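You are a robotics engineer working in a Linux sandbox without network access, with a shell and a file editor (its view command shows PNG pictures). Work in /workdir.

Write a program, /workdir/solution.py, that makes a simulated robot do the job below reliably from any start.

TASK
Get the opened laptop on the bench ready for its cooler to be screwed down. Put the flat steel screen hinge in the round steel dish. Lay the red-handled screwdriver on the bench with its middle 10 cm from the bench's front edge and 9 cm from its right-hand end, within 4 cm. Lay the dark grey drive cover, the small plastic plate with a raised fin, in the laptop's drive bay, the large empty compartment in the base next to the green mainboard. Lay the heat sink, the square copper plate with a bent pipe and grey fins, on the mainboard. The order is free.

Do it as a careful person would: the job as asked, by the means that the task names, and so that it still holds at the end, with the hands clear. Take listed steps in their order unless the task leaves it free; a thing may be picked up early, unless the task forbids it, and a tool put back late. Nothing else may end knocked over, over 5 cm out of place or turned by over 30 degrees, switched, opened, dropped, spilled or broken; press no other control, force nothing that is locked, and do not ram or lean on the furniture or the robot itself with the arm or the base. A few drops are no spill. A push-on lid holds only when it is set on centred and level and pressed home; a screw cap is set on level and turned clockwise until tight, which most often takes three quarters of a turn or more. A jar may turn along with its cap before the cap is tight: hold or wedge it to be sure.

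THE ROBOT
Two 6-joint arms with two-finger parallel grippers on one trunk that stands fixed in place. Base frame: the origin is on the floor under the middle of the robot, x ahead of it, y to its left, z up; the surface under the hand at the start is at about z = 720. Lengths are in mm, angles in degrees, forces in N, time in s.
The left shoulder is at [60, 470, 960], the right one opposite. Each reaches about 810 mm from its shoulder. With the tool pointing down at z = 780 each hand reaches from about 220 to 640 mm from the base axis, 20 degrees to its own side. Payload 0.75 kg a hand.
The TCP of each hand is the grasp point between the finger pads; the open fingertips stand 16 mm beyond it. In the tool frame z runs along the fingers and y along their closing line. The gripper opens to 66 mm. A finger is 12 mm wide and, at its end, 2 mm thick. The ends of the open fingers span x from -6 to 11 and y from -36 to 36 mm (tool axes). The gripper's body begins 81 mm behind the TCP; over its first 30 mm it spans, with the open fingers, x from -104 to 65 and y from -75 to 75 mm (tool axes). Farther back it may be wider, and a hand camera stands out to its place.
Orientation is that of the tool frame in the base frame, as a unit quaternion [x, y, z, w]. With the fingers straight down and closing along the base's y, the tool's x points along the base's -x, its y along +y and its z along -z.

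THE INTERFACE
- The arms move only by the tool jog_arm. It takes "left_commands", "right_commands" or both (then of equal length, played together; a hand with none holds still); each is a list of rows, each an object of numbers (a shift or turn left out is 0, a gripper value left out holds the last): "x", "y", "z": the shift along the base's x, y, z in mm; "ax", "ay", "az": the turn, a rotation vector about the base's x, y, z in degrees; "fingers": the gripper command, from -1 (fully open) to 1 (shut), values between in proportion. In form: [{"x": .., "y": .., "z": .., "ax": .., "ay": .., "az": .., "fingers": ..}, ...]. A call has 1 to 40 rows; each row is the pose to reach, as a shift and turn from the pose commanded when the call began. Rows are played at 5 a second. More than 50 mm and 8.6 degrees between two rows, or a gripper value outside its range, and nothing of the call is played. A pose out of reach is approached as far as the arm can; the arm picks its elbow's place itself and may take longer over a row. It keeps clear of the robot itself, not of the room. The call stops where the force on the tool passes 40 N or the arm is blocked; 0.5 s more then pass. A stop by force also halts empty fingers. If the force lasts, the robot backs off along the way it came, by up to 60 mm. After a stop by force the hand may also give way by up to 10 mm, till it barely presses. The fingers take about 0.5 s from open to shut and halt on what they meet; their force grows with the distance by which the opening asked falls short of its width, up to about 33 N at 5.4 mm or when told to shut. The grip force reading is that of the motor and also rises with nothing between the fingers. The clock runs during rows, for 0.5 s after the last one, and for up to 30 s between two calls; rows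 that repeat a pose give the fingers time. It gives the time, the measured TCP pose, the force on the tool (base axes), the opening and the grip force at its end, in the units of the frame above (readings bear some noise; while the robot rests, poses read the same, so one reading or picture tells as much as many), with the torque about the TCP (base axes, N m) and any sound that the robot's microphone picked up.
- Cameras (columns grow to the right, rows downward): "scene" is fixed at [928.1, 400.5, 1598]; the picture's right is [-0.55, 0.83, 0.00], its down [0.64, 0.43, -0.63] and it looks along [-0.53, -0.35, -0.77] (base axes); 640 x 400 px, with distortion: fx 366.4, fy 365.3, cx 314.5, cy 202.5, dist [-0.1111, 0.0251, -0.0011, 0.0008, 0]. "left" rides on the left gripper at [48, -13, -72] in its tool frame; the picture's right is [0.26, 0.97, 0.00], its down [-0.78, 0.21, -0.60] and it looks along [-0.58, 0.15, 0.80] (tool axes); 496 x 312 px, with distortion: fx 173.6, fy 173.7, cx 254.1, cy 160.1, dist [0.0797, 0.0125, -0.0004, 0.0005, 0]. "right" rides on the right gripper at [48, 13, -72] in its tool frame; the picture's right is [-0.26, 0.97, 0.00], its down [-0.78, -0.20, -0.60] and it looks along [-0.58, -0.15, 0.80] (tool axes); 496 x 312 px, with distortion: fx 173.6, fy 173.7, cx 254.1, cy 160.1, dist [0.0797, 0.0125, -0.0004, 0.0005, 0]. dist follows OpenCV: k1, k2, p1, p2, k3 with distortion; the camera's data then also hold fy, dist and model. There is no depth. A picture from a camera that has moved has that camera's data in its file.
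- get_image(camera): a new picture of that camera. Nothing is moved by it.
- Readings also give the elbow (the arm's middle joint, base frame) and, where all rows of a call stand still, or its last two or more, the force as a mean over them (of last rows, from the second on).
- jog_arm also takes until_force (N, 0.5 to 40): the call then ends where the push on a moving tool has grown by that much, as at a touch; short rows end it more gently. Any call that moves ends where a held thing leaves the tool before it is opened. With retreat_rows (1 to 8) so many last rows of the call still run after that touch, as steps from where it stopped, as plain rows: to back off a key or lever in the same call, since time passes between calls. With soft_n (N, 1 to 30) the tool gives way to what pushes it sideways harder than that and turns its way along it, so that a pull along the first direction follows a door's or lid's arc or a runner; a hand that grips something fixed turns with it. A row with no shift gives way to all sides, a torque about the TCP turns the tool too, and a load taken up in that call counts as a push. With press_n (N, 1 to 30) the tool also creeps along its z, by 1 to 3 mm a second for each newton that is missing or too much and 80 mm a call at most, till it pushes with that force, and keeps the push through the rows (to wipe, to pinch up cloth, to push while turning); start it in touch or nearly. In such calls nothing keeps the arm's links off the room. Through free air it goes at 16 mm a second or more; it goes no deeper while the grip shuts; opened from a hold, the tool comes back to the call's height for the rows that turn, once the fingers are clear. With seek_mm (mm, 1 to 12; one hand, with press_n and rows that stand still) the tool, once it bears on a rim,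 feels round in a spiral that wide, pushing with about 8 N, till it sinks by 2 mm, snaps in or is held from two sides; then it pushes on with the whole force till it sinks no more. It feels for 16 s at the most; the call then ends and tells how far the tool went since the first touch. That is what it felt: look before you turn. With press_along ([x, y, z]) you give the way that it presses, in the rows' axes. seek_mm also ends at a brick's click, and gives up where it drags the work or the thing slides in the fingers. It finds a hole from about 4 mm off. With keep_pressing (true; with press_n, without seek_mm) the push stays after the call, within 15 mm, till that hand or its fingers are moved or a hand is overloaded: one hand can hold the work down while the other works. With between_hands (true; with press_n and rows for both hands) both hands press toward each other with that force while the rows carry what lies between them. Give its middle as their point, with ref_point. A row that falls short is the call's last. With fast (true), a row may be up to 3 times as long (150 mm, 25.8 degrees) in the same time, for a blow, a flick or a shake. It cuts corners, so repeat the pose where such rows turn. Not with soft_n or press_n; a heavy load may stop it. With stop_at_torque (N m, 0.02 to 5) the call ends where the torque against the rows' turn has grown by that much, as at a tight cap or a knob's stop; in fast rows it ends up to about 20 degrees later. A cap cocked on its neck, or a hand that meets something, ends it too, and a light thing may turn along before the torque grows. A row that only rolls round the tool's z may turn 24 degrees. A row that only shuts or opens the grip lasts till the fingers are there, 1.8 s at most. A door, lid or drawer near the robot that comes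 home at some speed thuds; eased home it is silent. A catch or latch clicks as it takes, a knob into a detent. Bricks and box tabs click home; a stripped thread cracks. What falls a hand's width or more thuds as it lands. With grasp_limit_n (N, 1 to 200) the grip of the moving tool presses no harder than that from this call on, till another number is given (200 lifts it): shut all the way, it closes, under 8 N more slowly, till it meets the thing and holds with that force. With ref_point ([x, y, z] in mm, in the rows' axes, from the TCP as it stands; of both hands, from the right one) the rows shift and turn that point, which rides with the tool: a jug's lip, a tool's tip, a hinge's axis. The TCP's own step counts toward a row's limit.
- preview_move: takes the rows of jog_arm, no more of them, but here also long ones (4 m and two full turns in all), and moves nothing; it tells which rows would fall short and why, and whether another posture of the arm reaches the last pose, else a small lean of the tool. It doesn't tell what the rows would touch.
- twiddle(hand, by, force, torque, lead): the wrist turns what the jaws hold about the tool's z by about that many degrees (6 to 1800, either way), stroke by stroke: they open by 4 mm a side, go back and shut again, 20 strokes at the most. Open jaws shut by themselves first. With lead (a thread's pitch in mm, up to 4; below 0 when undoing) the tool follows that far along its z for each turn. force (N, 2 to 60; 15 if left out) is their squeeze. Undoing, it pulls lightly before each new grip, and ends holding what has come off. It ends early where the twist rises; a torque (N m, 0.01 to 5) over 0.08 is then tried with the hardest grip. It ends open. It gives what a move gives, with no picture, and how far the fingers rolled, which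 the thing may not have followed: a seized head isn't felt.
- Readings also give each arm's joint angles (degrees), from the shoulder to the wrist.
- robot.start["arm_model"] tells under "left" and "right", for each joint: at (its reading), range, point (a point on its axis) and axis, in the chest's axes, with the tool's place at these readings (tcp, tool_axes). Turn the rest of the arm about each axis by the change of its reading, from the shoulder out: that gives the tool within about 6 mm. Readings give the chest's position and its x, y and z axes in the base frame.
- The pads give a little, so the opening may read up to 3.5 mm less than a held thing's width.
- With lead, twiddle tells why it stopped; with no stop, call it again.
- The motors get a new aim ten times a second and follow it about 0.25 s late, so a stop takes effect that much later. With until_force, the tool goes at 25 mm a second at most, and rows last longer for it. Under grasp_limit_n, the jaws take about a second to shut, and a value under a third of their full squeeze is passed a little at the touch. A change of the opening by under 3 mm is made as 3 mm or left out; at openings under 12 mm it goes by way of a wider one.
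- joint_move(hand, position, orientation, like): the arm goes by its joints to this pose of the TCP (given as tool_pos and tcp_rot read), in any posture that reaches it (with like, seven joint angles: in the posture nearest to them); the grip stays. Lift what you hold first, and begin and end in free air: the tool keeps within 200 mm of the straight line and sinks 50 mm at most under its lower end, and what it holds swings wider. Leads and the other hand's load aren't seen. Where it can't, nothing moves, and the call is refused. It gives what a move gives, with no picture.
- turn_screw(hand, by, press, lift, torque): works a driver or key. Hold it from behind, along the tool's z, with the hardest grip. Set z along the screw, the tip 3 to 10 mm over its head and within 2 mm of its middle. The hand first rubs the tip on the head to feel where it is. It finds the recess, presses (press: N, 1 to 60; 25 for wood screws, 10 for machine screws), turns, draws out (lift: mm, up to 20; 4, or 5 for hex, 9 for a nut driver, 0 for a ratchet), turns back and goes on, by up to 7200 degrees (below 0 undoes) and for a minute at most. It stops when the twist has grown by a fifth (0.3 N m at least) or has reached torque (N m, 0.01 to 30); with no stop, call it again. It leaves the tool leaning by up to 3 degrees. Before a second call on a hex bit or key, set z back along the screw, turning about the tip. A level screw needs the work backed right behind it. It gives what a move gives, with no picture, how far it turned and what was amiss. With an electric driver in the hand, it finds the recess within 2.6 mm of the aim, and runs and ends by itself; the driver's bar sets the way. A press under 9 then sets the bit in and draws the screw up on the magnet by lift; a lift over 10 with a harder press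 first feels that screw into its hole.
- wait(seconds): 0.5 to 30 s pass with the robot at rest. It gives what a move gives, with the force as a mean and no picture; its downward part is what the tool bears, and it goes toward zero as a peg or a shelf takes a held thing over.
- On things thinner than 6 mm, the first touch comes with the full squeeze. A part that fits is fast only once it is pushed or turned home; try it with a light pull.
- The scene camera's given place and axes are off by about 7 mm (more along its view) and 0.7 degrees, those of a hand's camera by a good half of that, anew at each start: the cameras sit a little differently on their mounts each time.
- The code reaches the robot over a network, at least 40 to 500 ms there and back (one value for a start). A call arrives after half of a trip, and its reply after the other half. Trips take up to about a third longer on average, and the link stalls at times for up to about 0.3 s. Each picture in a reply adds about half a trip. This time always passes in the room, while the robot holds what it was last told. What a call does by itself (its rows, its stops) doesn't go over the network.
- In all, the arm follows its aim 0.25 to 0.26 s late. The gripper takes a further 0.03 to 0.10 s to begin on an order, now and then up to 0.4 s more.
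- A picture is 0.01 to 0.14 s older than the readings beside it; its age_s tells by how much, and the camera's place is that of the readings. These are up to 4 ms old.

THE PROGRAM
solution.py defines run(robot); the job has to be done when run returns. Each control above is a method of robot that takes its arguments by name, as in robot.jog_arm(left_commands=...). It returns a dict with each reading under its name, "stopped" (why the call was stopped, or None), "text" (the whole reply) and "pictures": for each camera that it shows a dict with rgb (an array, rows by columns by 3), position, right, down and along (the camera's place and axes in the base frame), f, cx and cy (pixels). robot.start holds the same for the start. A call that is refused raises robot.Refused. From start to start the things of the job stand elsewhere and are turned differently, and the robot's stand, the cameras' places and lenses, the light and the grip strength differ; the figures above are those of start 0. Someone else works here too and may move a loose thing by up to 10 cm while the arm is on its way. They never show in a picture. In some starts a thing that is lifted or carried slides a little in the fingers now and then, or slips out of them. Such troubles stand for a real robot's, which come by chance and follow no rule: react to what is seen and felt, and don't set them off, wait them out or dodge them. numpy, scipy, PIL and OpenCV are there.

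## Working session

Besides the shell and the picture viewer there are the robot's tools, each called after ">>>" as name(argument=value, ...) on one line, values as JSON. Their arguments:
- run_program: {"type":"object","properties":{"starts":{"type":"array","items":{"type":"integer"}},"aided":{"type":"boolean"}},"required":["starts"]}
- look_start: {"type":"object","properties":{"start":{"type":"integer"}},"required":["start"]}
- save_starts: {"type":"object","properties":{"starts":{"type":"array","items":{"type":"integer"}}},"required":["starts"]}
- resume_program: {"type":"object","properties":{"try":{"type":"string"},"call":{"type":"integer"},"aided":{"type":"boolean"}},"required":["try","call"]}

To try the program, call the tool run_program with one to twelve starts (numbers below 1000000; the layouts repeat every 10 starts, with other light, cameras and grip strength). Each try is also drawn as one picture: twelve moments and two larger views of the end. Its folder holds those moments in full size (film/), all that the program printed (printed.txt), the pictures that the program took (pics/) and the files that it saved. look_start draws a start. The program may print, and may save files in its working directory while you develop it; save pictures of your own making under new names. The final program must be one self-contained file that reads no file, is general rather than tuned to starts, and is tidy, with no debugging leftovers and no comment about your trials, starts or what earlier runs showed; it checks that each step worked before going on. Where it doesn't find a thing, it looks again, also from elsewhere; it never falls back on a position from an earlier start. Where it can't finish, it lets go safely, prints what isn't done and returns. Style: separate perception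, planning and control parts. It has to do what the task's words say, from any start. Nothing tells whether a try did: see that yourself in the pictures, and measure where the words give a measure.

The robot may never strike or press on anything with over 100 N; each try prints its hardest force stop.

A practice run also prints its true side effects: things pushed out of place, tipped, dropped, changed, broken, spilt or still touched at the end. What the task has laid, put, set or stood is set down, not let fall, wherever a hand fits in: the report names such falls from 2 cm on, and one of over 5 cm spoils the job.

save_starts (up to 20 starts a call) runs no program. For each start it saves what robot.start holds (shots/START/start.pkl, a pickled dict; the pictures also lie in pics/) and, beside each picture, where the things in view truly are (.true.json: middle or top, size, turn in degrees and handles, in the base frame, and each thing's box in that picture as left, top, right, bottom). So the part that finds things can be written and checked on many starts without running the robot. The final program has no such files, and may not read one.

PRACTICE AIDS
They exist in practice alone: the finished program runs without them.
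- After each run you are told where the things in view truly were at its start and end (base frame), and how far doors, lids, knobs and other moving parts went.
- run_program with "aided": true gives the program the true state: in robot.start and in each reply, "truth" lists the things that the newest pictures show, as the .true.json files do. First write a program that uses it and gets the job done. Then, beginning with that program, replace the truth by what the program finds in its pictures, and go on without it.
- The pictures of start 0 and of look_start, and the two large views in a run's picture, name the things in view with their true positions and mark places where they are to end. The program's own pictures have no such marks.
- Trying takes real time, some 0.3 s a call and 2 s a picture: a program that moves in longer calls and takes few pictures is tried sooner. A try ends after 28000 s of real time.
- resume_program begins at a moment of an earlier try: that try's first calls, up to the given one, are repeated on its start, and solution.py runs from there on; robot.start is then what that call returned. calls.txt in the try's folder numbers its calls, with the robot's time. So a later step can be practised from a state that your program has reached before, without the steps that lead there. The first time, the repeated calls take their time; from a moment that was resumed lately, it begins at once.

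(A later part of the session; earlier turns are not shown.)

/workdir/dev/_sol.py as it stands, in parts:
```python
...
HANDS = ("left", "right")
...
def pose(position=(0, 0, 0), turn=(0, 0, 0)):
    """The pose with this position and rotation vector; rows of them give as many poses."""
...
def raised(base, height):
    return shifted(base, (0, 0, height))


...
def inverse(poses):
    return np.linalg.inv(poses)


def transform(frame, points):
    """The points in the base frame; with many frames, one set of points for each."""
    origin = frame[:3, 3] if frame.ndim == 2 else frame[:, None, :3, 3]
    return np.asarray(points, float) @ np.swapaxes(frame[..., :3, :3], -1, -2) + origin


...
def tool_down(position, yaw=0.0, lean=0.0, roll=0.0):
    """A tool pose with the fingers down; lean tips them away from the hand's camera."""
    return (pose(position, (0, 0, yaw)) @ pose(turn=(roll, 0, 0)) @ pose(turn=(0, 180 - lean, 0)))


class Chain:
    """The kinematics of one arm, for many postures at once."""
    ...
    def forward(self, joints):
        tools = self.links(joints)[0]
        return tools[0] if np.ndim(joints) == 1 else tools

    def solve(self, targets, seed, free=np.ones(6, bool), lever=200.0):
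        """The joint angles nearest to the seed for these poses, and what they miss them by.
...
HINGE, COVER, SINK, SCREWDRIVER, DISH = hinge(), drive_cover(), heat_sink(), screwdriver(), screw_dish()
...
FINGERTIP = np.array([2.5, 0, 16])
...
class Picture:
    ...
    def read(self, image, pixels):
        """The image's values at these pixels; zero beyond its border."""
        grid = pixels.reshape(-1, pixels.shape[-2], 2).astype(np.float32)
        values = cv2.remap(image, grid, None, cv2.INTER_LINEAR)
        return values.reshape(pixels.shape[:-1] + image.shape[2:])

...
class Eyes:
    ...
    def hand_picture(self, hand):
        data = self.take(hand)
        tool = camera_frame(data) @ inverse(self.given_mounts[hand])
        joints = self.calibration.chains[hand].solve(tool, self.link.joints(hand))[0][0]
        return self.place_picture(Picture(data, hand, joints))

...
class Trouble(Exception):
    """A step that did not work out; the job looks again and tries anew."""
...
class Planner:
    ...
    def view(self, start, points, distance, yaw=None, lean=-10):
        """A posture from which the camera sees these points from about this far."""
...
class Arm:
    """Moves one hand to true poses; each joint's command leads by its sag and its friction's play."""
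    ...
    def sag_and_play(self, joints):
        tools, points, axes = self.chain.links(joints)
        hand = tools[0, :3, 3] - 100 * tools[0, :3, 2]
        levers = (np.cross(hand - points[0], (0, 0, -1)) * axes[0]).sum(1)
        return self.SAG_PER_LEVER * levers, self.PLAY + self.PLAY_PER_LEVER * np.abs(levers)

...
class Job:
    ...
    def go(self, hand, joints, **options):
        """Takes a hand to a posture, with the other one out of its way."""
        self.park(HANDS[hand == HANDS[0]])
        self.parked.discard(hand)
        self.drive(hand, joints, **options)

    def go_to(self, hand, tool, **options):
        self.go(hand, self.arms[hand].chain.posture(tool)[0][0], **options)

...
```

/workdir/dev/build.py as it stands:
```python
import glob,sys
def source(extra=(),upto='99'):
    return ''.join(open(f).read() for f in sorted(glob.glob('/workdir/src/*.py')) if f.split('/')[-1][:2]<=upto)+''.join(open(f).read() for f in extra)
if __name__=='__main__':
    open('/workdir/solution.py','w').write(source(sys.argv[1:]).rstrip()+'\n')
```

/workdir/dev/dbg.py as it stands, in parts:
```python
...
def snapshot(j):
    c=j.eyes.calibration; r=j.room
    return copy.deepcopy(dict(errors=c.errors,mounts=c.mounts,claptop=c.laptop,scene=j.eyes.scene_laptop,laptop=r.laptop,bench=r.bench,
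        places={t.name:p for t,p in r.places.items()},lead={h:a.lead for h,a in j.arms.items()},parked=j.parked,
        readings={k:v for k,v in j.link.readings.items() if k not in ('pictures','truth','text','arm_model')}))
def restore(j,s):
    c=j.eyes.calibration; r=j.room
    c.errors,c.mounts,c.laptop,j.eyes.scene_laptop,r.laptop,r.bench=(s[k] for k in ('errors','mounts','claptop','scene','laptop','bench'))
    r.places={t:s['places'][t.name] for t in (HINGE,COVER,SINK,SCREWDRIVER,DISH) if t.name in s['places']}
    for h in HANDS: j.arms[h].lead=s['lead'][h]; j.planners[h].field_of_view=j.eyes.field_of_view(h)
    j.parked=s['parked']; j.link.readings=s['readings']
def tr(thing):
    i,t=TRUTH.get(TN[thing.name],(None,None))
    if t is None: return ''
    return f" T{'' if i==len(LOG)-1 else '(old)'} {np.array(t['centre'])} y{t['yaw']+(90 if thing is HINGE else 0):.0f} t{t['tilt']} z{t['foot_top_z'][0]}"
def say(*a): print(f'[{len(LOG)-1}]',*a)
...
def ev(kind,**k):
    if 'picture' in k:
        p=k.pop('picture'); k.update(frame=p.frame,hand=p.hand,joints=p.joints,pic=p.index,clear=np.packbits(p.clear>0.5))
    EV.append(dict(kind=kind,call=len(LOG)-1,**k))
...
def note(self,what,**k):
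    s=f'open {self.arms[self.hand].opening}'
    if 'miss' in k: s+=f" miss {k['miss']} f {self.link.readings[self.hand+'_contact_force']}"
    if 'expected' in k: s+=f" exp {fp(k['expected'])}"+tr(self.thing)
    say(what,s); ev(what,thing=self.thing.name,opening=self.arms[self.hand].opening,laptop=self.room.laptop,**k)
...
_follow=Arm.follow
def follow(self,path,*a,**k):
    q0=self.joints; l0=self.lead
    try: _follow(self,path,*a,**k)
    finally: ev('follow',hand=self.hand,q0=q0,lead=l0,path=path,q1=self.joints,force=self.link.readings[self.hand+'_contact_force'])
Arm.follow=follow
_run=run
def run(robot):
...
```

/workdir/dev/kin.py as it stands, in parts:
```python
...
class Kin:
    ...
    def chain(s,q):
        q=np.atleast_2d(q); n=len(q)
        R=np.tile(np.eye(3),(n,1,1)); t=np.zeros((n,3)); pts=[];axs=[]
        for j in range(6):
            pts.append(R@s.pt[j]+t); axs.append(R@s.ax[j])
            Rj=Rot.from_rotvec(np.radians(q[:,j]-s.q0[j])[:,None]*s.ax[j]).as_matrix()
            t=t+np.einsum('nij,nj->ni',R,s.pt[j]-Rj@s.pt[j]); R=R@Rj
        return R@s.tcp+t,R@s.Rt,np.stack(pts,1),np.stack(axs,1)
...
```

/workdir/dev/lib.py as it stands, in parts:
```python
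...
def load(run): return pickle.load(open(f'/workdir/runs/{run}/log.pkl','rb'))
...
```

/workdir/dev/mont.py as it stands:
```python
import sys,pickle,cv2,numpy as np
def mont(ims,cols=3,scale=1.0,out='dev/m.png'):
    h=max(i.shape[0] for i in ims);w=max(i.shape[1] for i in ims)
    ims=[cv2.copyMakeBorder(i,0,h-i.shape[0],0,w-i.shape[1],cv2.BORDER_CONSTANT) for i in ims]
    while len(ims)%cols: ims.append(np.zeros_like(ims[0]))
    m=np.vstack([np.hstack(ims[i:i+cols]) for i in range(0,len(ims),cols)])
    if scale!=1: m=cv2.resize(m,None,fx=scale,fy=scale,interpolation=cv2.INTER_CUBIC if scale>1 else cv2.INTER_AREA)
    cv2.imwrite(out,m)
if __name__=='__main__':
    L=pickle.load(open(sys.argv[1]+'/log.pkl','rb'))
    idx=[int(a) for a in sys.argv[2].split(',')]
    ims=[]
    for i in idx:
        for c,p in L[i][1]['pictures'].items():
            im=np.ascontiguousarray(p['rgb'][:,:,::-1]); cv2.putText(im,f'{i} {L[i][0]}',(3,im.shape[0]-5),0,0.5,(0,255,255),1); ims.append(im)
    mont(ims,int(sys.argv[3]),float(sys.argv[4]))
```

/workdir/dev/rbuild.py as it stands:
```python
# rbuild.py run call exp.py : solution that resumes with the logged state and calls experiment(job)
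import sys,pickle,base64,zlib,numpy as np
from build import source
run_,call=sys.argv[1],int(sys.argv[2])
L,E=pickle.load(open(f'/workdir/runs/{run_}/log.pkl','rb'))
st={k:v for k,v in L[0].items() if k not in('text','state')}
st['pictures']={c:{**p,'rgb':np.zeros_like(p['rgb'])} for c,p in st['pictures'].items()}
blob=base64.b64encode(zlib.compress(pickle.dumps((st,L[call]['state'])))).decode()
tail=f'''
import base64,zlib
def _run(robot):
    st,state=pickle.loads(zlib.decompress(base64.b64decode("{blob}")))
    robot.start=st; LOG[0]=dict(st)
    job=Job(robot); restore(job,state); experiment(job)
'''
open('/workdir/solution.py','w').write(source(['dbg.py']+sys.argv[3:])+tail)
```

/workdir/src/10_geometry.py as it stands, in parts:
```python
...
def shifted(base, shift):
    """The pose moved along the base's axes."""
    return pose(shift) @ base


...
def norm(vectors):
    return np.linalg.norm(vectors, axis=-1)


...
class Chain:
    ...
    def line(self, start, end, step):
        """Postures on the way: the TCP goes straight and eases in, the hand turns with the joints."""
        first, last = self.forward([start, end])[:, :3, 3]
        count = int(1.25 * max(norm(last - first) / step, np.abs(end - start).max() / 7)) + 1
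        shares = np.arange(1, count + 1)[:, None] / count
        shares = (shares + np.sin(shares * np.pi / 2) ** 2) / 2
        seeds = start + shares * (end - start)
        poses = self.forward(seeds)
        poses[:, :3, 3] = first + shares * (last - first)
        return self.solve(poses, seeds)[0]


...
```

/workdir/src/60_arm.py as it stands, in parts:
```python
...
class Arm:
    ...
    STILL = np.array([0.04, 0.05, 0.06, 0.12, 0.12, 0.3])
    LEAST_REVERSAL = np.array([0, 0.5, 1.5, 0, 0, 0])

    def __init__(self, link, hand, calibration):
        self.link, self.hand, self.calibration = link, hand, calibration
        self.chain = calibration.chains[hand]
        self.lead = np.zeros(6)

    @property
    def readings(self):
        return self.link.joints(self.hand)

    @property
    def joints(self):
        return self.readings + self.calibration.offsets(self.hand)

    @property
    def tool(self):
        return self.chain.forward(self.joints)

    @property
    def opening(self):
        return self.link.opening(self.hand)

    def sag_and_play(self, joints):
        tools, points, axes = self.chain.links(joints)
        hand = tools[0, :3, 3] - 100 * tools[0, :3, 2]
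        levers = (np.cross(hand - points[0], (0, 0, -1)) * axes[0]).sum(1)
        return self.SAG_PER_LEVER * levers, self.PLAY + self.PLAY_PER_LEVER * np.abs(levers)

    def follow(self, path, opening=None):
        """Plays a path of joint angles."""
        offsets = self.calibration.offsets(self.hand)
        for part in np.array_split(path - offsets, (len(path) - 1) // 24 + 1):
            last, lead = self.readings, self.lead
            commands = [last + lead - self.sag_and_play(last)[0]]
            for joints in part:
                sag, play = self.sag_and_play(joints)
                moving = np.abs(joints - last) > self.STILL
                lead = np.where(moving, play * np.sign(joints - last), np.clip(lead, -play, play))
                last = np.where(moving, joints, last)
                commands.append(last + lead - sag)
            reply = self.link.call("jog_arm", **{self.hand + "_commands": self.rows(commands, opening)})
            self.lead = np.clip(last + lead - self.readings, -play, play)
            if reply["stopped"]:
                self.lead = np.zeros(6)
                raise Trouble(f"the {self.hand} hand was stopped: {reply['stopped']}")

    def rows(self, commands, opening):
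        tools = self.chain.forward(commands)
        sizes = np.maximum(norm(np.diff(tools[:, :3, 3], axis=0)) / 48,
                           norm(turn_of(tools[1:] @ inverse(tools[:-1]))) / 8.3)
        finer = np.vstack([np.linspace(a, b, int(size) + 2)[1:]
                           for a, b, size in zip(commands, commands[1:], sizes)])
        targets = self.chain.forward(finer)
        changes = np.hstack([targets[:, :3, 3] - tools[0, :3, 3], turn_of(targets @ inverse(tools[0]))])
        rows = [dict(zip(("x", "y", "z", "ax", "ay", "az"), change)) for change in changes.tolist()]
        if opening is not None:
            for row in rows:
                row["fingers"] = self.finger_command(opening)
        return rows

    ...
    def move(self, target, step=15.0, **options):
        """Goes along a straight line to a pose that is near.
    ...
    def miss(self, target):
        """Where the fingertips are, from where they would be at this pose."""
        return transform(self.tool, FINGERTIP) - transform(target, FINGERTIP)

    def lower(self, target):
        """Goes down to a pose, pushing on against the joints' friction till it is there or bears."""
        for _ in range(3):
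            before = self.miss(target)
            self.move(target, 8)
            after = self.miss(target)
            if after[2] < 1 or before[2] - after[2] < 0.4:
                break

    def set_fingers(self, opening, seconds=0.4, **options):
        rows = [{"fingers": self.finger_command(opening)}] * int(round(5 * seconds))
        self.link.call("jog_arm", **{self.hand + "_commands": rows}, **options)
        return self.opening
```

```bash
cd /workdir/dev; cat > t61.py <<'E'
from lib import *
def recon(run):
    LOG,EV=load(run)
    ch={h:Chain(LOG[0]['arm_model'][h],LOG[0]['chest position']) for h in HANDS}
    out=[]
    for h in HANDS:
        c=ch[h]; arm=Arm.__new__(Arm); arm.chain=c
        rd=lambda d: np.array(d[h+'_joint angles'])[Chain.MOVING]
        q=rd(LOG[0]); qc=q.copy(); C=c.forward(q)
        for i,d in enumerate(LOG):
            if i==0 or d['call'][0]!='jog_arm' or h+'_commands' not in d['call'][1]: continue
            rows=d['call'][1][h+'_commands']; path=[qc]
            for r in rows:
                T=pose(turn=[r.get(k,0) for k in ('ax','ay','az')])@C; T[:3,3]=C[:3,3]+[r.get(k,0) for k in 'xyz']
                path.append(c.solve(T,path[-1])[0][0])
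            C=T; qc=path[-1]; q1=rd(d)
            sag,play=arm.sag_and_play(q1)
            out.append(dict(h=h,i=i,path=np.array(path),q0=q,q1=q1,sag=sag,play=play,f=d[h+'_contact_force'],stopped=d['stopped']))
            q=q1
            if d['stopped']: qc=q.copy(); C=c.forward(q)
    return out,LOG,EV
if __name__=='__main__':
    out,LOG,EV=recon(sys.argv[1]); j=int(sys.argv[2])
    L={e['call']:e for e in EV if e['kind']=='follow'}
    for o in out:
        p=o['path'][:,j]; e=L.get(o['i'])
        print(o['h'][0],o['i'],len(p)-1,f"cmd {p[-1]-p[0]:7.2f} last3 {np.diff(p)[-3:]} moved {o['q1'][j]-o['q0'][j]:7.2f} abs lead {p[-1]+o['sag'][j]-o['q1'][j]:6.2f} play {o['play'][j]:.2f} sag {o['sag'][j]:.2f}",'' if e is None else f"lead0 {e['lead'][j]:5.2f} miss {e['q1'][j]-e['path'][-1][j]:5.2f}",o['f'][2])
E
python3 t61.py 010_start4 1
```

```text
l 1 10 cmd  -19.19 last3 [-0.85 -0.35 -0.  ] moved  -19.20 abs lead   0.71 play 0.77 sag 0.70 lead0  0.00 miss -0.30 4.6
l 4 16 cmd   54.21 last3 [3.95 3.56 3.06] moved   52.90 abs lead   2.63 play 1.05 sag 1.32 lead0 -0.43 miss -0.21 -3.3
l 6 10 cmd    0.21 last3 [0.1  0.11 0.09] moved    0.50 abs lead   2.35 play 1.05 sag 1.32 lead0  1.06 miss -0.14 5.4
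l 8 21 cmd    7.39 last3 [0.23 0.2  0.16] moved    7.80 abs lead   1.96 play 1.06 sag 1.34 lead0  1.05 miss  0.23 1.6
l 10 9 cmd    2.36 last3 [0.33 0.3  0.25] moved    1.00 abs lead   3.33 play 1.07 sag 1.35 lead0  0.83 miss -0.34 -2.6
l 12 8 cmd    1.25 last3 [0.3  0.29 0.51] moved    1.80 abs lead   2.81 play 1.08 sag 1.38 lead0  1.07 miss  0.42 3.8
l 14 17 cmd   -4.69 last3 [-0.13 -0.11 -0.09] moved   -0.90 abs lead  -0.98 play 1.08 sag 1.39 lead0  0.66 miss  0.01 -7.3
l 16 15 cmd  -44.52 last3 [-2.3  -1.9  -1.48] moved  -46.30 abs lead   0.28 play 0.85 sag 0.87 lead0 -1.09 miss  0.20 -1.5
l 19 6 cmd  -16.63 last3 [-3.32 -2.4  -1.42] moved  -16.40 abs lead  -0.12 play 0.77 sag 0.70 lead0 -0.84 miss  0.02 -9.5
l 74 6 cmd   30.26 last3 [6.2  5.39 3.67] moved   28.50 abs lead   1.82 play 0.85 sag 0.88 lead0 -0.77 miss  1.74 1.3
l 76 17 cmd    7.15 last3 [0.33 0.29 0.24] moved    7.70 abs lead   1.29 play 0.86 sag 0.89 lead0 -0.85 miss  1.49 6.0
l 78 2 cmd    5.40 last3 [3.48 1.92] moved    5.40 abs lead   1.28 play 0.86 sag 0.88 lead0 -0.63 miss  1.72 5.3
l 79 2 cmd    2.40 last3 [2.1 0.3] moved    0.60 abs lead   3.08 play 0.86 sag 0.89 lead0 -0.86 miss  0.00 34.1
l 80 4 cmd    0.00 last3 [0. 0. 0.] moved    0.10 abs lead   2.99 play 0.86 sag 0.89  23.6
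l 81 5 cmd   -9.87 last3 [-1.61 -1.61 -1.61] moved   -6.20 abs lead  -0.69 play 0.86 sag 0.89 lead0  0.86 miss  1.49 -9.8
l 83 19 cmd   25.77 last3 [2.12 1.96 1.72] moved   23.40 abs lead   2.13 play 1.06 sag 1.34 lead0 -0.86 miss -0.53 1.1
l 85 3 cmd    3.96 last3 [1.1  1.65 1.21] moved    4.00 abs lead   2.10 play 1.07 sag 1.34 lead0  1.06 miss  0.11 3.3
l 86 3 cmd    1.82 last3 [0.68 0.57 0.57] moved    1.40 abs lead   2.53 play 1.07 sag 1.34 lead0  0.96 miss -0.27 6.1
l 87 1 cmd    0.28 last3 [0.28] moved    0.10 abs lead   2.71 play 1.07 sag 1.34 lead0  1.06 miss -0.17 7.2
l 88 1 cmd    0.19 last3 [0.19] moved    0.10 abs lead   2.81 play 1.07 sag 1.35 lead0  1.06 miss -0.07 6.1
l 89 4 cmd    0.00 last3 [0. 0. 0.] moved    0.00 abs lead   2.81 play 1.07 sag 1.35  0.9
l 90 5 cmd   -7.42 last3 [-1.33 -1.11 -0.7 ] moved   -4.40 abs lead  -0.22 play 1.06 sag 1.34 lead0  1.06 miss  0.53 -7.6
l 91 6 cmd   -2.97 last3 [-0.38 -0.38 -0.34] moved   -3.00 abs lead  -0.18 play 1.07 sag 1.35 lead0 -1.07 miss  0.06 -8.7
l 93 12 cmd    4.20 last3 [1.43 1.48 1.32] moved    2.10 abs lead   1.88 play 1.05 sag 1.31 lead0 -1.07 miss  0.16 -2.6
l 95 18 cmd  -11.00 last3 [-0.2  -0.15 -0.11] moved   -8.30 abs lead  -0.94 play 1.00 sag 1.20 lead0  0.89 miss  0.01 -6.3
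l 97 4 cmd    5.80 last3 [1.12 1.16 0.78] moved    3.20 abs lead   1.66 play 1.00 sag 1.19 lead0 -1.00 miss -0.46 5.1
l 98 3 cmd    2.26 last3 [0.64 0.94 0.67] moved    2.30 abs lead   1.61 play 1.00 sag 1.19 lead0  1.00 miss  0.09 5.0
l 99 4 cmd    0.00 last3 [0. 0. 0.] moved    0.10 abs lead   1.51 play 1.00 sag 1.19  3.6
l 100 5 cmd   -7.73 last3 [-1.49 -1.25 -0.8 ] moved   -5.20 abs lead  -1.01 play 1.00 sag 1.19 lead0  0.91 miss  0.41 -8.4
l 102 10 cmd   -3.37 last3 [-0.14  0.02  4.67] moved   -6.10 abs lead   1.64 play 0.96 sag 1.12 lead0 -1.00 miss -0.44 3.5
l 104 4 cmd    4.63 last3 [1.38 1.42 0.95] moved    4.60 abs lead   1.68 play 0.96 sag 1.12 lead0  0.96 miss  0.08 4.9
l 105 3 cmd    2.03 last3 [0.73 0.65 0.65] moved    1.80 abs lead   1.91 play 0.96 sag 1.12 lead0  0.88 miss -0.11 7.7
l 106 4 cmd    0.00 last3 [0. 0. 0.] moved    0.00 abs lead   1.91 play 0.96 sag 1.12  -0.6
l 107 5 cmd   -8.29 last3 [-1.26 -1.26 -1.26] moved   -5.40 abs lead  -0.98 play 0.96 sag 1.12 lead0  0.96 miss  0.75 -8.2
l 108 5 cmd    3.30 last3 [0.33 0.63 0.6 ] moved    1.40 abs lead   1.03 play 1.01 sag 1.23 lead0 -0.96 miss -0.45 -1.3
l 110 22 cmd  -48.90 last3 [-2.27 -1.78 -1.31] moved  -48.30 abs lead  -0.09 play 0.77 sag 0.71 lead0  1.01 miss -0.10 3.3
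r 3 12 cmd  -18.59 last3 [-0.01  1.81  0.38] moved  -19.20 abs lead   1.32 play 0.78 sag 0.71 lead0  0.00 miss  0.61 7.4
r 20 16 cmd   55.59 last3 [4.22 3.88 3.42] moved   55.00 abs lead   2.54 play 1.07 sag 1.34 lead0  0.17 miss  0.18 -3.9
r 22 8 cmd    0.86 last3 [0.19 0.19 0.15] moved    0.80 abs lead   2.61 play 1.07 sag 1.35 lead0  0.89 miss -0.06 5.7
r 24 17 cmd   -9.09 last3 [-0.3  -0.25 -0.2 ] moved   -6.20 abs lead  -0.35 play 1.04 sag 1.28 lead0  1.07 miss  0.41 -4.3
r 26 6 cmd   11.74 last3 [1.19 2.54 1.98] moved    9.10 abs lead   2.41 play 1.09 sag 1.40 lead0 -1.04 miss -0.23 -1.1
r 28 7 cmd    0.96 last3 [0.21 0.2  0.15] moved    0.60 abs lead   2.70 play 1.06 sag 1.32 lead0  1.09 miss -0.03 2.9
r 30 13 cmd    7.30 last3 [0.66 0.56 0.43] moved    7.90 abs lead   2.19 play 1.10 sag 1.42 lead0  1.06 miss -0.49 1.4
r 32 19 cmd  -47.34 last3 [-1.56 -1.31 -1.06] moved  -45.50 abs lead  -0.13 play 0.88 sag 0.93 lead0  1.10 miss  0.85 -2.4
r 34 7 cmd  -14.01 last3 [-2.2  -1.55 -0.9 ] moved  -15.10 abs lead   0.67 play 0.75 sag 0.65 lead0 -0.87 miss -0.21 -1.0
r 36 16 cmd   13.28 last3 [0.81 0.66 0.5 ] moved   12.20 abs lead   1.87 play 0.80 sag 0.77 lead0 -0.54 miss -0.52 1.3
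r 38 9 cmd   -9.94 last3 [-0.95 -0.79 -0.52] moved   -8.50 abs lead   0.38 play 0.78 sag 0.72 lead0  0.80 miss  0.23 -8.8
r 40 5 cmd  -11.09 last3 [-2.83 -1.95 -1.  ] moved  -10.80 abs lead   0.08 play 0.77 sag 0.70 lead0 -0.78 miss -0.27 -10.7
r 42 10 cmd   42.31 last3 [4.79 4.02 3.02] moved   40.30 abs lead   2.49 play 0.96 sag 1.11 lead0 -0.50 miss -0.36 -2.1
r 44 1 cmd   -4.81 last3 [-4.81] moved   -2.30 abs lead  -0.07 play 0.94 sag 1.06 lead0  0.96 miss  0.65 -1.8
r 46 9 cmd   23.13 last3 [3.12 2.86 2.3 ] moved   20.30 abs lead   3.03 play 1.06 sag 1.34 lead0 -0.94 miss -1.08 -2.4
r 48 9 cmd   -0.27 last3 [1.12 0.19 0.18] moved    0.10 abs lead   2.61 play 1.04 sag 1.28 lead0  1.06 miss  0.37 5.7
r 50 3 cmd    3.67 last3 [1.3  1.36 1.01] moved    3.20 abs lead   3.08 play 1.03 sag 1.27 lead0  0.66 miss  0.05 4.8
r 51 3 cmd    1.48 last3 [0.52 0.48 0.48] moved    1.20 abs lead   3.36 play 1.04 sag 1.28 lead0  0.99 miss -0.19 15.5
r 52 1 cmd    0.30 last3 [0.3] moved    0.00 abs lead   3.66 play 1.04 sag 1.28 lead0  1.03 miss -0.29 16.1
r 53 4 cmd    0.00 last3 [0. 0. 0.] moved    0.10 abs lead   3.56 play 1.04 sag 1.28  14.6
r 54 4 cmd    0.00 last3 [0. 0. 0.] moved    0.00 abs lead   3.56 play 1.04 sag 1.28  13.2
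r 55 5 cmd   -7.85 last3 [-1.13 -1.13 -1.13] moved   -4.20 abs lead  -0.10 play 1.03 sag 1.27 lead0  1.03 miss  1.17 -6.6
r 56 20 cmd   -5.99 last3 [0.15 0.44 0.44] moved   -8.00 abs lead   1.91 play 1.03 sag 1.27 lead0 -1.04 miss -0.13 -0.9
r 58 4 cmd   16.39 last3 [4.68 5.13 3.69] moved   16.20 abs lead   2.19 play 1.08 sag 1.36 lead0  1.03 miss  0.20 1.6
r 60 4 cmd    3.55 last3 [0.98 1.04 0.71] moved    3.30 abs lead   2.44 play 1.07 sag 1.36 lead0  0.88 miss  0.05 4.6
r 61 3 cmd    1.70 last3 [0.52 0.69 0.49] moved    1.50 abs lead   2.64 play 1.07 sag 1.36 lead0  1.03 miss -0.10 7.2
r 62 1 cmd    0.10 last3 [0.1] moved    0.00 abs lead   2.74 play 1.07 sag 1.36 lead0  1.07 miss -0.10 7.2
r 63 4 cmd    0.00 last3 [0. 0. 0.] moved    0.00 abs lead   2.74 play 1.07 sag 1.36  6.8
r 64 5 cmd   -7.58 last3 [-1.36 -1.15 -0.71] moved   -4.50 abs lead  -0.33 play 1.07 sag 1.36 lead0  1.07 miss  0.57 -8.4
r 66 19 cmd  -34.06 last3 [-1.34 -1.06  5.54] moved  -37.90 abs lead   2.92 play 0.80 sag 0.77 lead0 -1.07 miss -1.12 5.8
r 68 4 cmd    7.08 last3 [2.11 2.16 1.44] moved    7.30 abs lead   2.70 play 0.80 sag 0.77 lead0  0.80 miss  0.31 7.0
r 69 3 cmd    2.76 last3 [1.13 0.81 0.82] moved    1.30 abs lead   4.16 play 0.80 sag 0.77 lead0  0.50 miss -1.13 35.2
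r 70 2 cmd    1.16 last3 [0.58 0.58] moved    0.50 abs lead   4.82 play 0.80 sag 0.77 lead0  0.80 miss -0.63 -2.0
r 71 4 cmd    0.00 last3 [0. 0. 0.] moved    0.00 abs lead   0.77 play 0.80 sag 0.77  -1.3
r 72 5 cmd   -9.49 last3 [-2.21 -1.93 -1.23] moved   -8.30 abs lead  -0.42 play 0.80 sag 0.77 lead0  0.00 miss  0.22 -10.4
r 73 9 cmd  -30.30 last3 [-2.8  -1.9  -1.16] moved  -29.80 abs lead  -0.98 play 0.77 sag 0.71 lead0 -0.80 miss  0.03 -9.0
```

```bash
cd /workdir/src; python3 - <<'E'
s=open('60_arm.py').read()
old=s[s.index("    def follow(self"):s.index("    def rows(self")]
new='''    def follow(self, path, opening=None):
        """Plays a path of joint angles."""
        offsets = self.calibration.offsets(self.hand)
        for part in np.array_split(path - offsets, (len(path) - 1) // 24 + 1):
            last, lead, travel = self.readings, self.lead, np.zeros(6)
            bias = self.command - (last + lead - self.sag_and_play(last)[0])
            commands = [self.command]
            for joints in part:
                sag, play = self.sag_and_play(joints)
                steps = np.where(np.abs(joints - last) > self.STILL, joints - last, 0)
                lead = np.where(steps != 0, play * np.sign(steps), np.clip(lead, -play, play))
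                last, travel = last + steps, np.where(steps * travel < 0, 0, travel) + steps
                commands.append(last + lead - sag + bias)
            reply = self.link.call("jog_arm", **{self.hand + "_commands": self.rows(commands, opening)})
            if reply["stopped"]:
                self.command, self.lead = self.readings, np.zeros(6)
                raise Trouble(f"the {self.hand} hand was stopped: {reply['stopped']}")
            # A joint that has come some way has taken up its play; the others show it by their miss.
            self.command = commands[-1]
            self.lead = np.where(np.abs(travel) > 0.8, lead, np.clip(last + lead - self.readings, -play, play))

'''
s=s.replace(old,new)
s=s.replace("""        self.lead = np.zeros(6)

    @property
    def readings""","""        self.lead = np.zeros(6)
        self.command = self.readings - self.sag_and_play(self.readings)[0]

    @property
    def readings""")
old=s[s.index("    def lower(self"):s.index("    def set_fingers(self")]
new='''    @property
    def push(self):
        return self.link.readings[self.hand + "_contact_force"][2]

    def lower(self, target, opening=None, careful=12.0):
        """Goes down to a pose, at last in short steps, till it is there or bears on something."""
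        self.move(raised(target, careful), opening=opening)
        free_push, lag = max(self.push, 4), 0.0
        for _ in range(12):
            height = self.miss(target)[2]
            if height < 0.6 or lag > 4.5 or self.push > free_push + 6:
                break
            aim = max(height - 4, 0)
            self.move(raised(target, aim))
            lag = max(self.miss(target)[2] - aim + (lag if self.miss(target)[2] > height - 1 else 0), 0)

'''
s=s.replace(old,new)
open('60_arm.py','w').write(s)
s=open('../dev/dbg.py').read()
s=s.replace("parked=j.parked,","parked=j.parked,command={h:a.command for h,a in j.arms.items()},")
s=s.replace("    j.parked=s['parked']; j.link.readings=s['readings']","""    j.parked=s['parked']; j.link.readings=s['readings']
    for h,a in j.arms.items(): a.command=s['command'][h] if 'command' in s else a.readings+a.lead-a.sag_and_play(a.readings)[0]""")
s=s.replace("    finally: ev('follow'","""    finally:
        if VERBOSE: say('  f',self.hand[0],'aim',transform(self.chain.forward(path[-1]),FINGERTIP),'miss',self.miss(self.chain.forward(path[-1])),'f',self.link.readings[self.hand+'_contact_force'])
        ev('follow'""").replace("JOB=[]","JOB=[]; VERBOSE=False")
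open('../dev/dbg.py','w').write(s)
E
cd ../dev; cat > e1.py <<'E'
VERBOSE=True
def tb():
    return ' board '+str([(t['centre'],t['yaw']) for n,(i,t) in TRUTH.items() if n=='green mainboard'])
def experiment(job):
    arm=job.arms['right']; job.thing=HINGE; job.hand='right'
    place=job.room.places[HINGE]
    for z in (6,4.5,3,2):
        tool=place@tool_down((2,13.1,z),0)@pose(-FINGERTIP)
        if z==6: arm.lower(tool,opening=36)
        else: arm.move(tool)
        say('z',z,'miss',arm.miss(tool))
        o=arm.set_fingers(12,1.6,grasp_limit_n=8)
        say('closed',o,job.link.readings['right_gripper_force'],job.link.readings['right_contact_force'],arm.miss(tool),tr(HINGE),tb())
        job.note('closed',picture=job.eyes.hand_picture('right'),expected=place)
        if z>2: arm.set_fingers(36,0.8)
    arm.set_fingers(0,1.0,grasp_limit_n=200)
    say('closed',arm.opening,job.link.readings['right_gripper_force'],tr(HINGE),tb())
    hold=inverse(place)@arm.tool
    arm.move(raised(arm.tool,50))
    job.note('lifted',picture=job.eyes.hand_picture('right'),expected=arm.tool@inverse(hold))
E
python3 rbuild.py 010_start0 63 e1.py
```

```text
(no output)
```

>>> resume_program(try="010_start0", call=63, aided=true)

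```text
start 0: the program ran to its end; ended at 159 s after 20 calls; force stops 0; side effects: screen hinge is still touched; picture: runs/011_start0/film.png
truly, at the start (base frame, mm): steel screen hinge middle [365.0, -55.0, 739.0], turned -90.0 degrees; screw dish middle [385.0, -327.0, 741.0], turned 144.0 degrees; red screwdriver middle [584.0, -197.0, 729.0], turned -157.0 degrees; repair bench top [638.0, 383.0, 720.0], turned -90.0 degrees; grey drive cover middle [571.0, 440.0, 733.0], turned -121.0 degrees; laptop drive bay top [433.0, 168.0, 723.0], turned -90.0 degrees; copper heat sink middle [409.0, 367.0, 725.0], turned -66.0 degrees; green mainboard middle [424.0, 18.0, 734.0], turned -90.0 degrees; silver fan rotor middle [532.0, 13.0, 743.0], turned to 0.0 degrees (shut 0.0, open 360.0); silver blower fan middle [538.0, 13.0, 742.0], turned -76.0 degrees; opened laptop middle [451.0, 70.0, 731.0], turned -90.0 degrees; laptop screen lid middle [641.0, 69.0, 835.0], turned to 124.0 degrees (shut 0.0, open 124.0)
truly, at the end (base frame, mm): steel screen hinge middle [364.0, -58.0, 776.0], turned -89.0 degrees; screw dish middle [410.0, -297.0, 741.0], turned 150.0 degrees; red screwdriver middle [584.0, -197.0, 729.0], turned -157.0 degrees; repair bench top [638.0, 383.0, 720.0], turned -90.0 degrees; grey drive cover middle [571.0, 440.0, 733.0], turned -121.0 degrees; laptop drive bay top [433.0, 168.0, 723.0], turned -90.0 degrees; copper heat sink middle [409.0, 367.0, 725.0], turned -66.0 degrees; green mainboard middle [423.0, 15.0, 734.0], turned -89.0 degrees; silver fan rotor middle [532.0, 13.0, 743.0], turned to 0.0 degrees (shut 0.0, open 360.0); opened laptop middle [451.0, 70.0, 731.0], turned -90.0 degrees; silver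 blower fan middle [538.0, 13.0, 742.0], turned -76.0 degrees; laptop screen lid middle [642.0, 69.0, 834.0], turned to 124.5 degrees (shut 0.0, open 124.0); white ribbon cable middle [632.0, -381.0, 721.0], its own corners [[598.0, -367.0, 720.0], [659.0, -405.0, 720.0], [666.0, -395.0, 720.0], [605.0, -357.0, 720.0]], 100% lying open; white antenna wire middle [694.0, 254.0, 721.0]
truly, parts that move: silver fan rotor turns from 0 (shut) to 360 (open) degrees: 0 at the start, 0 to 0 on the way, 0 at the end; laptop screen lid turns from 0 (shut) to 124 (open) degrees: 124 at the start, 124 to 124.5 on the way, 124.5 at the end
[1]   f r aim [365.6 -39.5 753.5] miss [-1.  -1.4 -2.6] f [4.0, 6.2, 5.8]
[2]   f r aim [365.6 -39.4 746.9] miss [-2.3 -3.2 -4.3] f [-7.3, -11.1, 5.6]
[3]   f r aim [365.6 -39.4 741.5] miss [ 0.3  0.5 -2.6] f [3.3, 5.5, 3.9]
[3] z 6 miss [ 0.4  0.5 -2.6]
[4] closed 17.6 8.2 [-3.4, -3.4, 3.7] [ 0.1  0.7 -3.5]  T [365. -55. 739.] y1 t0 z736.0  board [([424.0, 18.0, 734.0], -90.0)]
[5] closed open 17.6 exp [363.7 -52.6 735.5] y1 t0 T [365. -55. 739.] y1 t0 z736.0
[7]   f r aim [365.6 -39.5 740. ] miss [1.  1.5 0.7] f [-5.6, -7.2, -6.0]
[7] z 4.5 miss [1.  1.5 0.7]
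[8] closed 12.5 0.0 [2.3, 2.1, 0.3] [1.6 2.3 3. ]  T [365. -52. 739.] y1 t0 z736.0  board [([424.0, 18.0, 734.0], -90.0)]
[9] closed open 12.5 exp [363.7 -52.6 735.5] y1 t0 T [365. -52. 739.] y1 t0 z736.0
[11]   f r aim [365.6 -39.5 738.5] miss [ 0.4  0.5 -2.4] f [-3.2, -5.2, 13.3]
[11] z 3 miss [ 0.4  0.5 -2.4]
[12] closed 23.8 6.8 [-7.8, -9.4, 11.5] [ 0.4  2.2 -2.9]  T [365. -50. 739.] y1 t0 z736.0  board [([424.0, 17.0, 734.0], -90.0)]
[13] closed open 23.8 exp [363.7 -52.6 735.5] y1 t0 T [365. -50. 739.] y1 t0 z736.0
[15]   f r aim [365.5 -39.6 737.5] miss [ 0.2 -1.2 -1.4] f [-12.6, -15.3, 7.0]
[15] z 2 miss [ 0.2 -1.3 -1.4]
[16] closed 23.8 9.0 [-10.4, -11.1, 7.5] [-0.4 -0.5 -1.9]  T [365. -52. 739.] y1 t0 z736.0  board [([423.0, 15.0, 734.0], -89.0)]
[17] closed open 23.8 exp [363.7 -52.6 735.5] y1 t0 T [365. -52. 739.] y1 t0 z736.0
[18] closed 23.0 31.9  T [365. -52. 739.] y1 t0 z736.0  board [([423.0, 15.0, 734.0], -89.0)]
[19]   f r aim [365.3 -39.7 786. ] miss [ -1.3  -5.7 -14.1] f [4.9, 9.0, -7.9]
[20] lifted open 23.0 exp [362.3 -58.3 771.7] y0 t1 T [364. -58. 776.] y1 t1 z772.0
calls 21 pics 6 cpu 1
```

```bash
cd /workdir/dev; cat > t62.py <<'E'
from lib import *
def show(run,lo=0,hi=999):
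    LOG,EV=load(run)
    for e in EV:
        if e['kind']=='follow' and lo<=e['call']<=hi:
            i=e['call']; h=e['hand']
            if 'state' not in LOG[i]: continue
            dc=LOG[i]['state']['command'][h]-LOG[i-1]['state']['command'][h]
            print(i,h[0],len(e['path']),'lead',e['lead'],'\n    want',e['path'][-1]-e['q0'],'\n    cmd ',dc,'\n    got ',e['q1']-e['q0'],e['force'],LOG[i][h+'_moment'])
if __name__=='__main__': show(sys.argv[1],*map(int,sys.argv[2:]))
E
python3 t62.py 011_start0
```

```text
1 r 3 lead [ 0.12  0.74  0.45 -0.15 -0.24 -0.2 ] 
    want [-0.03  2.47  1.7  -0.22 -4.32 -0.38] 
    cmd  [ 0.    2.76  1.73 -0.15 -4.32 -0.38] 
    got  [ 0.   2.6  2.  -0.3 -4.5 -0.4] [4.0, 6.2, 5.8] [-0.28, 0.29, -0.1]
2 r 1 lead [ 0.12  1.03  0.45 -0.   -0.24 -0.18] 
    want [-0.03  0.43  0.    0.08 -0.88  0.02] 
    cmd  [ 0.    0.43  0.    0.   -0.88  0.  ] 
    got  [ 0.   0.9  0.   0.  -0.3 -0.1] [-7.3, -11.1, 5.6] [-0.27, 0.31, -0.07]
3 r 1 lead [ 0.12  0.56  0.45 -0.   -0.24 -0.08] 
    want [-0.03  0.12  0.    0.08 -1.16  0.12] 
    cmd  [ 0.    0.58 -0.    0.   -1.16  0.  ] 
    got  [ 0.   0.4  0.   0.  -1.6 -0.3] [3.3, 5.5, 3.9] [-0.29, 0.27, -0.02]
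7 r 1 lead [ 0.12  0.75  0.45 -0.   -0.24  0.2 ] 
    want [-0.03 -0.09 -0.37 -0.02  0.71  0.62] 
    cmd  [ 0.   -1.87 -1.27 -0.    1.19  0.62] 
    got  [ 0.   0.  -0.7 -0.1  0.7  0.4] [-5.6, -7.2, -6.0] [0.17, -0.23, 0.06]
11 r 1 lead [ 0.12 -1.03 -0.12  0.1   0.24  0.2 ] 
    want [-0.03  0.28  0.42  0.08 -0.25  0.02] 
    cmd  [ 0.    2.35  1.    0.   -0.73 -0.  ] 
    got  [ 0.   0.7  0.1  0.  -0.3  0. ] [-3.2, -5.2, 13.3] [-0.11, 0.23, 0.01]
15 r 1 lead [ 0.12  0.61  0.45  0.1  -0.19  0.2 ] 
    want [-0.13  0.   -0.41  0.08  1.16 -0.08] 
    cmd  [-0.4   0.   -1.31  0.    1.59 -0.  ] 
    got  [-0.2  0.1 -0.3  0.   1.1  0. ] [-12.6, -15.3, 7.0] [0.41, -0.2, -0.03]
19 r 5 lead [-0.08  0.51 -0.45  0.1   0.24  0.2 ] 
    want [-0.   -5.06 -0.63 -0.01  5.69  0.03] 
    cmd  [ 0.   -6.61 -0.66  0.    5.69 -0.  ] 
    got  [-0.1 -3.9  0.1 -0.4  5.   0.3] [4.9, 9.0, -7.9] [0.3, -0.32, 0.02]
```

```bash
cd /workdir/src; python3 - <<'E'
s=open('10_geometry.py').read()
s=s.replace("count = int(1.25 * max(norm(last - first) / step, np.abs(end - start).max() / 7)) + 1","count = max(int(1.25 * max(norm(last - first) / step, np.abs(end - start).max() / 7)) + 1, 4)")
open('10_geometry.py','w').write(s)
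s=open('60_arm.py').read()
s=s.replace("aim = max(height - 4, 0)","aim = max(height - 5, 0)").replace("lag > 4.5","lag > 5.5")
open('60_arm.py','w').write(s)
E
cd ../dev; cat > e2.py <<'E'
VERBOSE=False
def experiment(job):
    rnd=np.random.default_rng(1)
    for hand,pts in (('right',[(365,-40),(580,-230),(360,-370),(400,-20),(470,-300),(365,-40),(430,-50)]),('left',[(400,450),(560,320),(450,50),(430,160),(570,440),(380,300)])):
        arm=job.arms[hand]
        for x,y in pts:
            yaw=rnd.uniform(-70,70)
            tool=tool_down((x,y,790),yaw)@pose(-FINGERTIP)
            job.go(hand,job.planners[hand].view(arm.joints,np.array([[x,y,720.]]),220))
            job.go_to(hand,shifted(tool,(*rnd.normal(size=2)*2,50)))
            n=len(LOG); m0=arm.miss(raised(tool,50))
            arm.lower(tool,opening=36); m=arm.miss(tool); f=arm.push
            arm.set_fingers(12,0.8)
            say(hand,x,y,'hover',m0,'calls',len(LOG)-n-1,'miss',m,f,'later',arm.miss(tool))
            arm.move(raised(tool,50))
E
python3 rbuild.py 010_start0 63 e2.py
```

```text
(no output)
```

>>> resume_program(try="010_start0", call=63, aided=true)

```text
start 0: the program ran to its end; ended at 319 s after 101 calls; force stops 0; side effects: screw dish was pushed out of place; picture: runs/012_start0/film.png
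truly, at the start (base frame, mm): steel screen hinge middle [365.0, -55.0, 739.0], turned -90.0 degrees; screw dish middle [385.0, -327.0, 741.0], turned 144.0 degrees; red screwdriver middle [584.0, -197.0, 729.0], turned -157.0 degrees; repair bench top [638.0, 383.0, 720.0], turned -90.0 degrees; grey drive cover middle [571.0, 440.0, 733.0], turned -121.0 degrees; laptop drive bay top [433.0, 168.0, 723.0], turned -90.0 degrees; copper heat sink middle [409.0, 367.0, 725.0], turned -66.0 degrees; green mainboard middle [424.0, 18.0, 734.0], turned -90.0 degrees; silver fan rotor middle [532.0, 13.0, 743.0], turned to 0.0 degrees (shut 0.0, open 360.0); silver blower fan middle [538.0, 13.0, 742.0], turned -76.0 degrees; opened laptop middle [451.0, 70.0, 731.0], turned -90.0 degrees; laptop screen lid middle [641.0, 69.0, 835.0], turned to 124.0 degrees (shut 0.0, open 124.0)
truly, at the end (base frame, mm): steel screen hinge middle [365.0, -55.0, 739.0], turned -90.0 degrees; screw dish middle [430.0, -207.0, 741.0], turned 137.0 degrees; red screwdriver middle [584.0, -197.0, 729.0], turned -157.0 degrees; repair bench top [638.0, 383.0, 720.0], turned -90.0 degrees; grey drive cover middle [571.0, 440.0, 733.0], turned -121.0 degrees; laptop drive bay top [433.0, 168.0, 723.0], turned -90.0 degrees; copper heat sink middle [409.0, 367.0, 725.0], turned -66.0 degrees; green mainboard middle [424.0, 18.0, 734.0], turned -90.0 degrees; opened laptop middle [451.0, 70.0, 731.0], turned -90.0 degrees; silver fan rotor middle [532.0, 13.0, 743.0], turned to 0.0 degrees (shut 0.0, open 360.0); white antenna wire middle [694.0, 254.0, 721.0]; laptop screen lid middle [641.0, 69.0, 835.0], turned to 124.0 degrees (shut 0.0, open 124.0); silver blower fan middle [538.0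, 13.0, 742.0], turned -76.0 degrees; white ribbon cable middle [632.0, -381.0, 721.0], its own corners [[598.0, -367.0, 720.0], [659.0, -405.0, 720.0], [666.0, -395.0, 720.0], [605.0, -357.0, 720.0]], 100% lying open; black laptop keyboard middle [802.0, 364.0, 735.0], turned -11.0 degrees
truly, parts that move: silver fan rotor turns from 0 (shut) to 360 (open) degrees: 0 at the start, 0 to 0 on the way, 0 at the end; laptop screen lid turns from 0 (shut) to 124 (open) degrees: 124 at the start, 124 to 124 on the way, 124 at the end
[7] right 365 -40 hover [ 2.4  1.8 -0.1] calls 4 miss [-0.4 -0.3 -3. ] 4.1 later [-0.3 -0.6 -3.5]
[14] right 580 -230 hover [ 2.6  0.8 -1.9] calls 3 miss [ 1.   0.1 -5.1] 4.9 later [-0.1  0.7 -9.2]
[21] right 360 -370 hover [0.6 0.2 0.6] calls 3 miss [1.2 1.3 0.3] 5.6 later [0.4 2.5 0. ]
[29] right 400 -20 hover [ 1.1  1.1 -0.5] calls 3 miss [-0.3  0.7  0.3] 3.5 later [-0.   0.5  0.2]
[36] right 470 -300 hover [ 0.9 -3.3  5.1] calls 3 miss [ 0.1 -0.   0. ] 6.7 later [-0.9  1.5 -0.4]
[43] right 365 -40 hover [-1.6  1.3  0.7] calls 3 miss [-1.4 -1.3 -4. ] 3.5 later [-1.9 -0.9 -4. ]
[51] right 430 -50 hover [-0.3  2.2 -0.2] calls 4 miss [-1.4 -0.3 -3.8] 4.1 later [-1.2  0.5 -3.8]
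[60] left 400 450 hover [ 4.   3.1 -0.6] calls 4 miss [-1.   0.8 -0.8] 5.7 later [-0.3  0.5 -1.2]
[68] left 560 320 hover [-3.6  0.1 -5. ] calls 3 miss [-2.7 -1.  -1.1] 3.2 later [-0.1 -0.8 -2. ]
[76] left 450 50 hover [ 0.6 -0.2 -0.4] calls 4 miss [-0.2  2.  -5.2] 3.3 later [-1.   2.3 -5.2]
[84] left 430 160 hover [ 2.9 -2.5  0.5] calls 4 miss [ 0.6 -0.2 -1. ] 5.2 later [ 0.6 -0.1 -2.3]
[92] left 570 440 hover [ 5.2  1.7 -1. ] calls 4 miss [-3.1 -0.2 -1.2] 2.8 later [-2.4  0.1 -0.8]
[100] left 380 300 hover [-3.8  1.1  0.8] calls 4 miss [ 0.3  0.1 -0.4] 6.6 later [-0.6 -0.1 -1.4]
calls 102 pics 1 cpu 5
```

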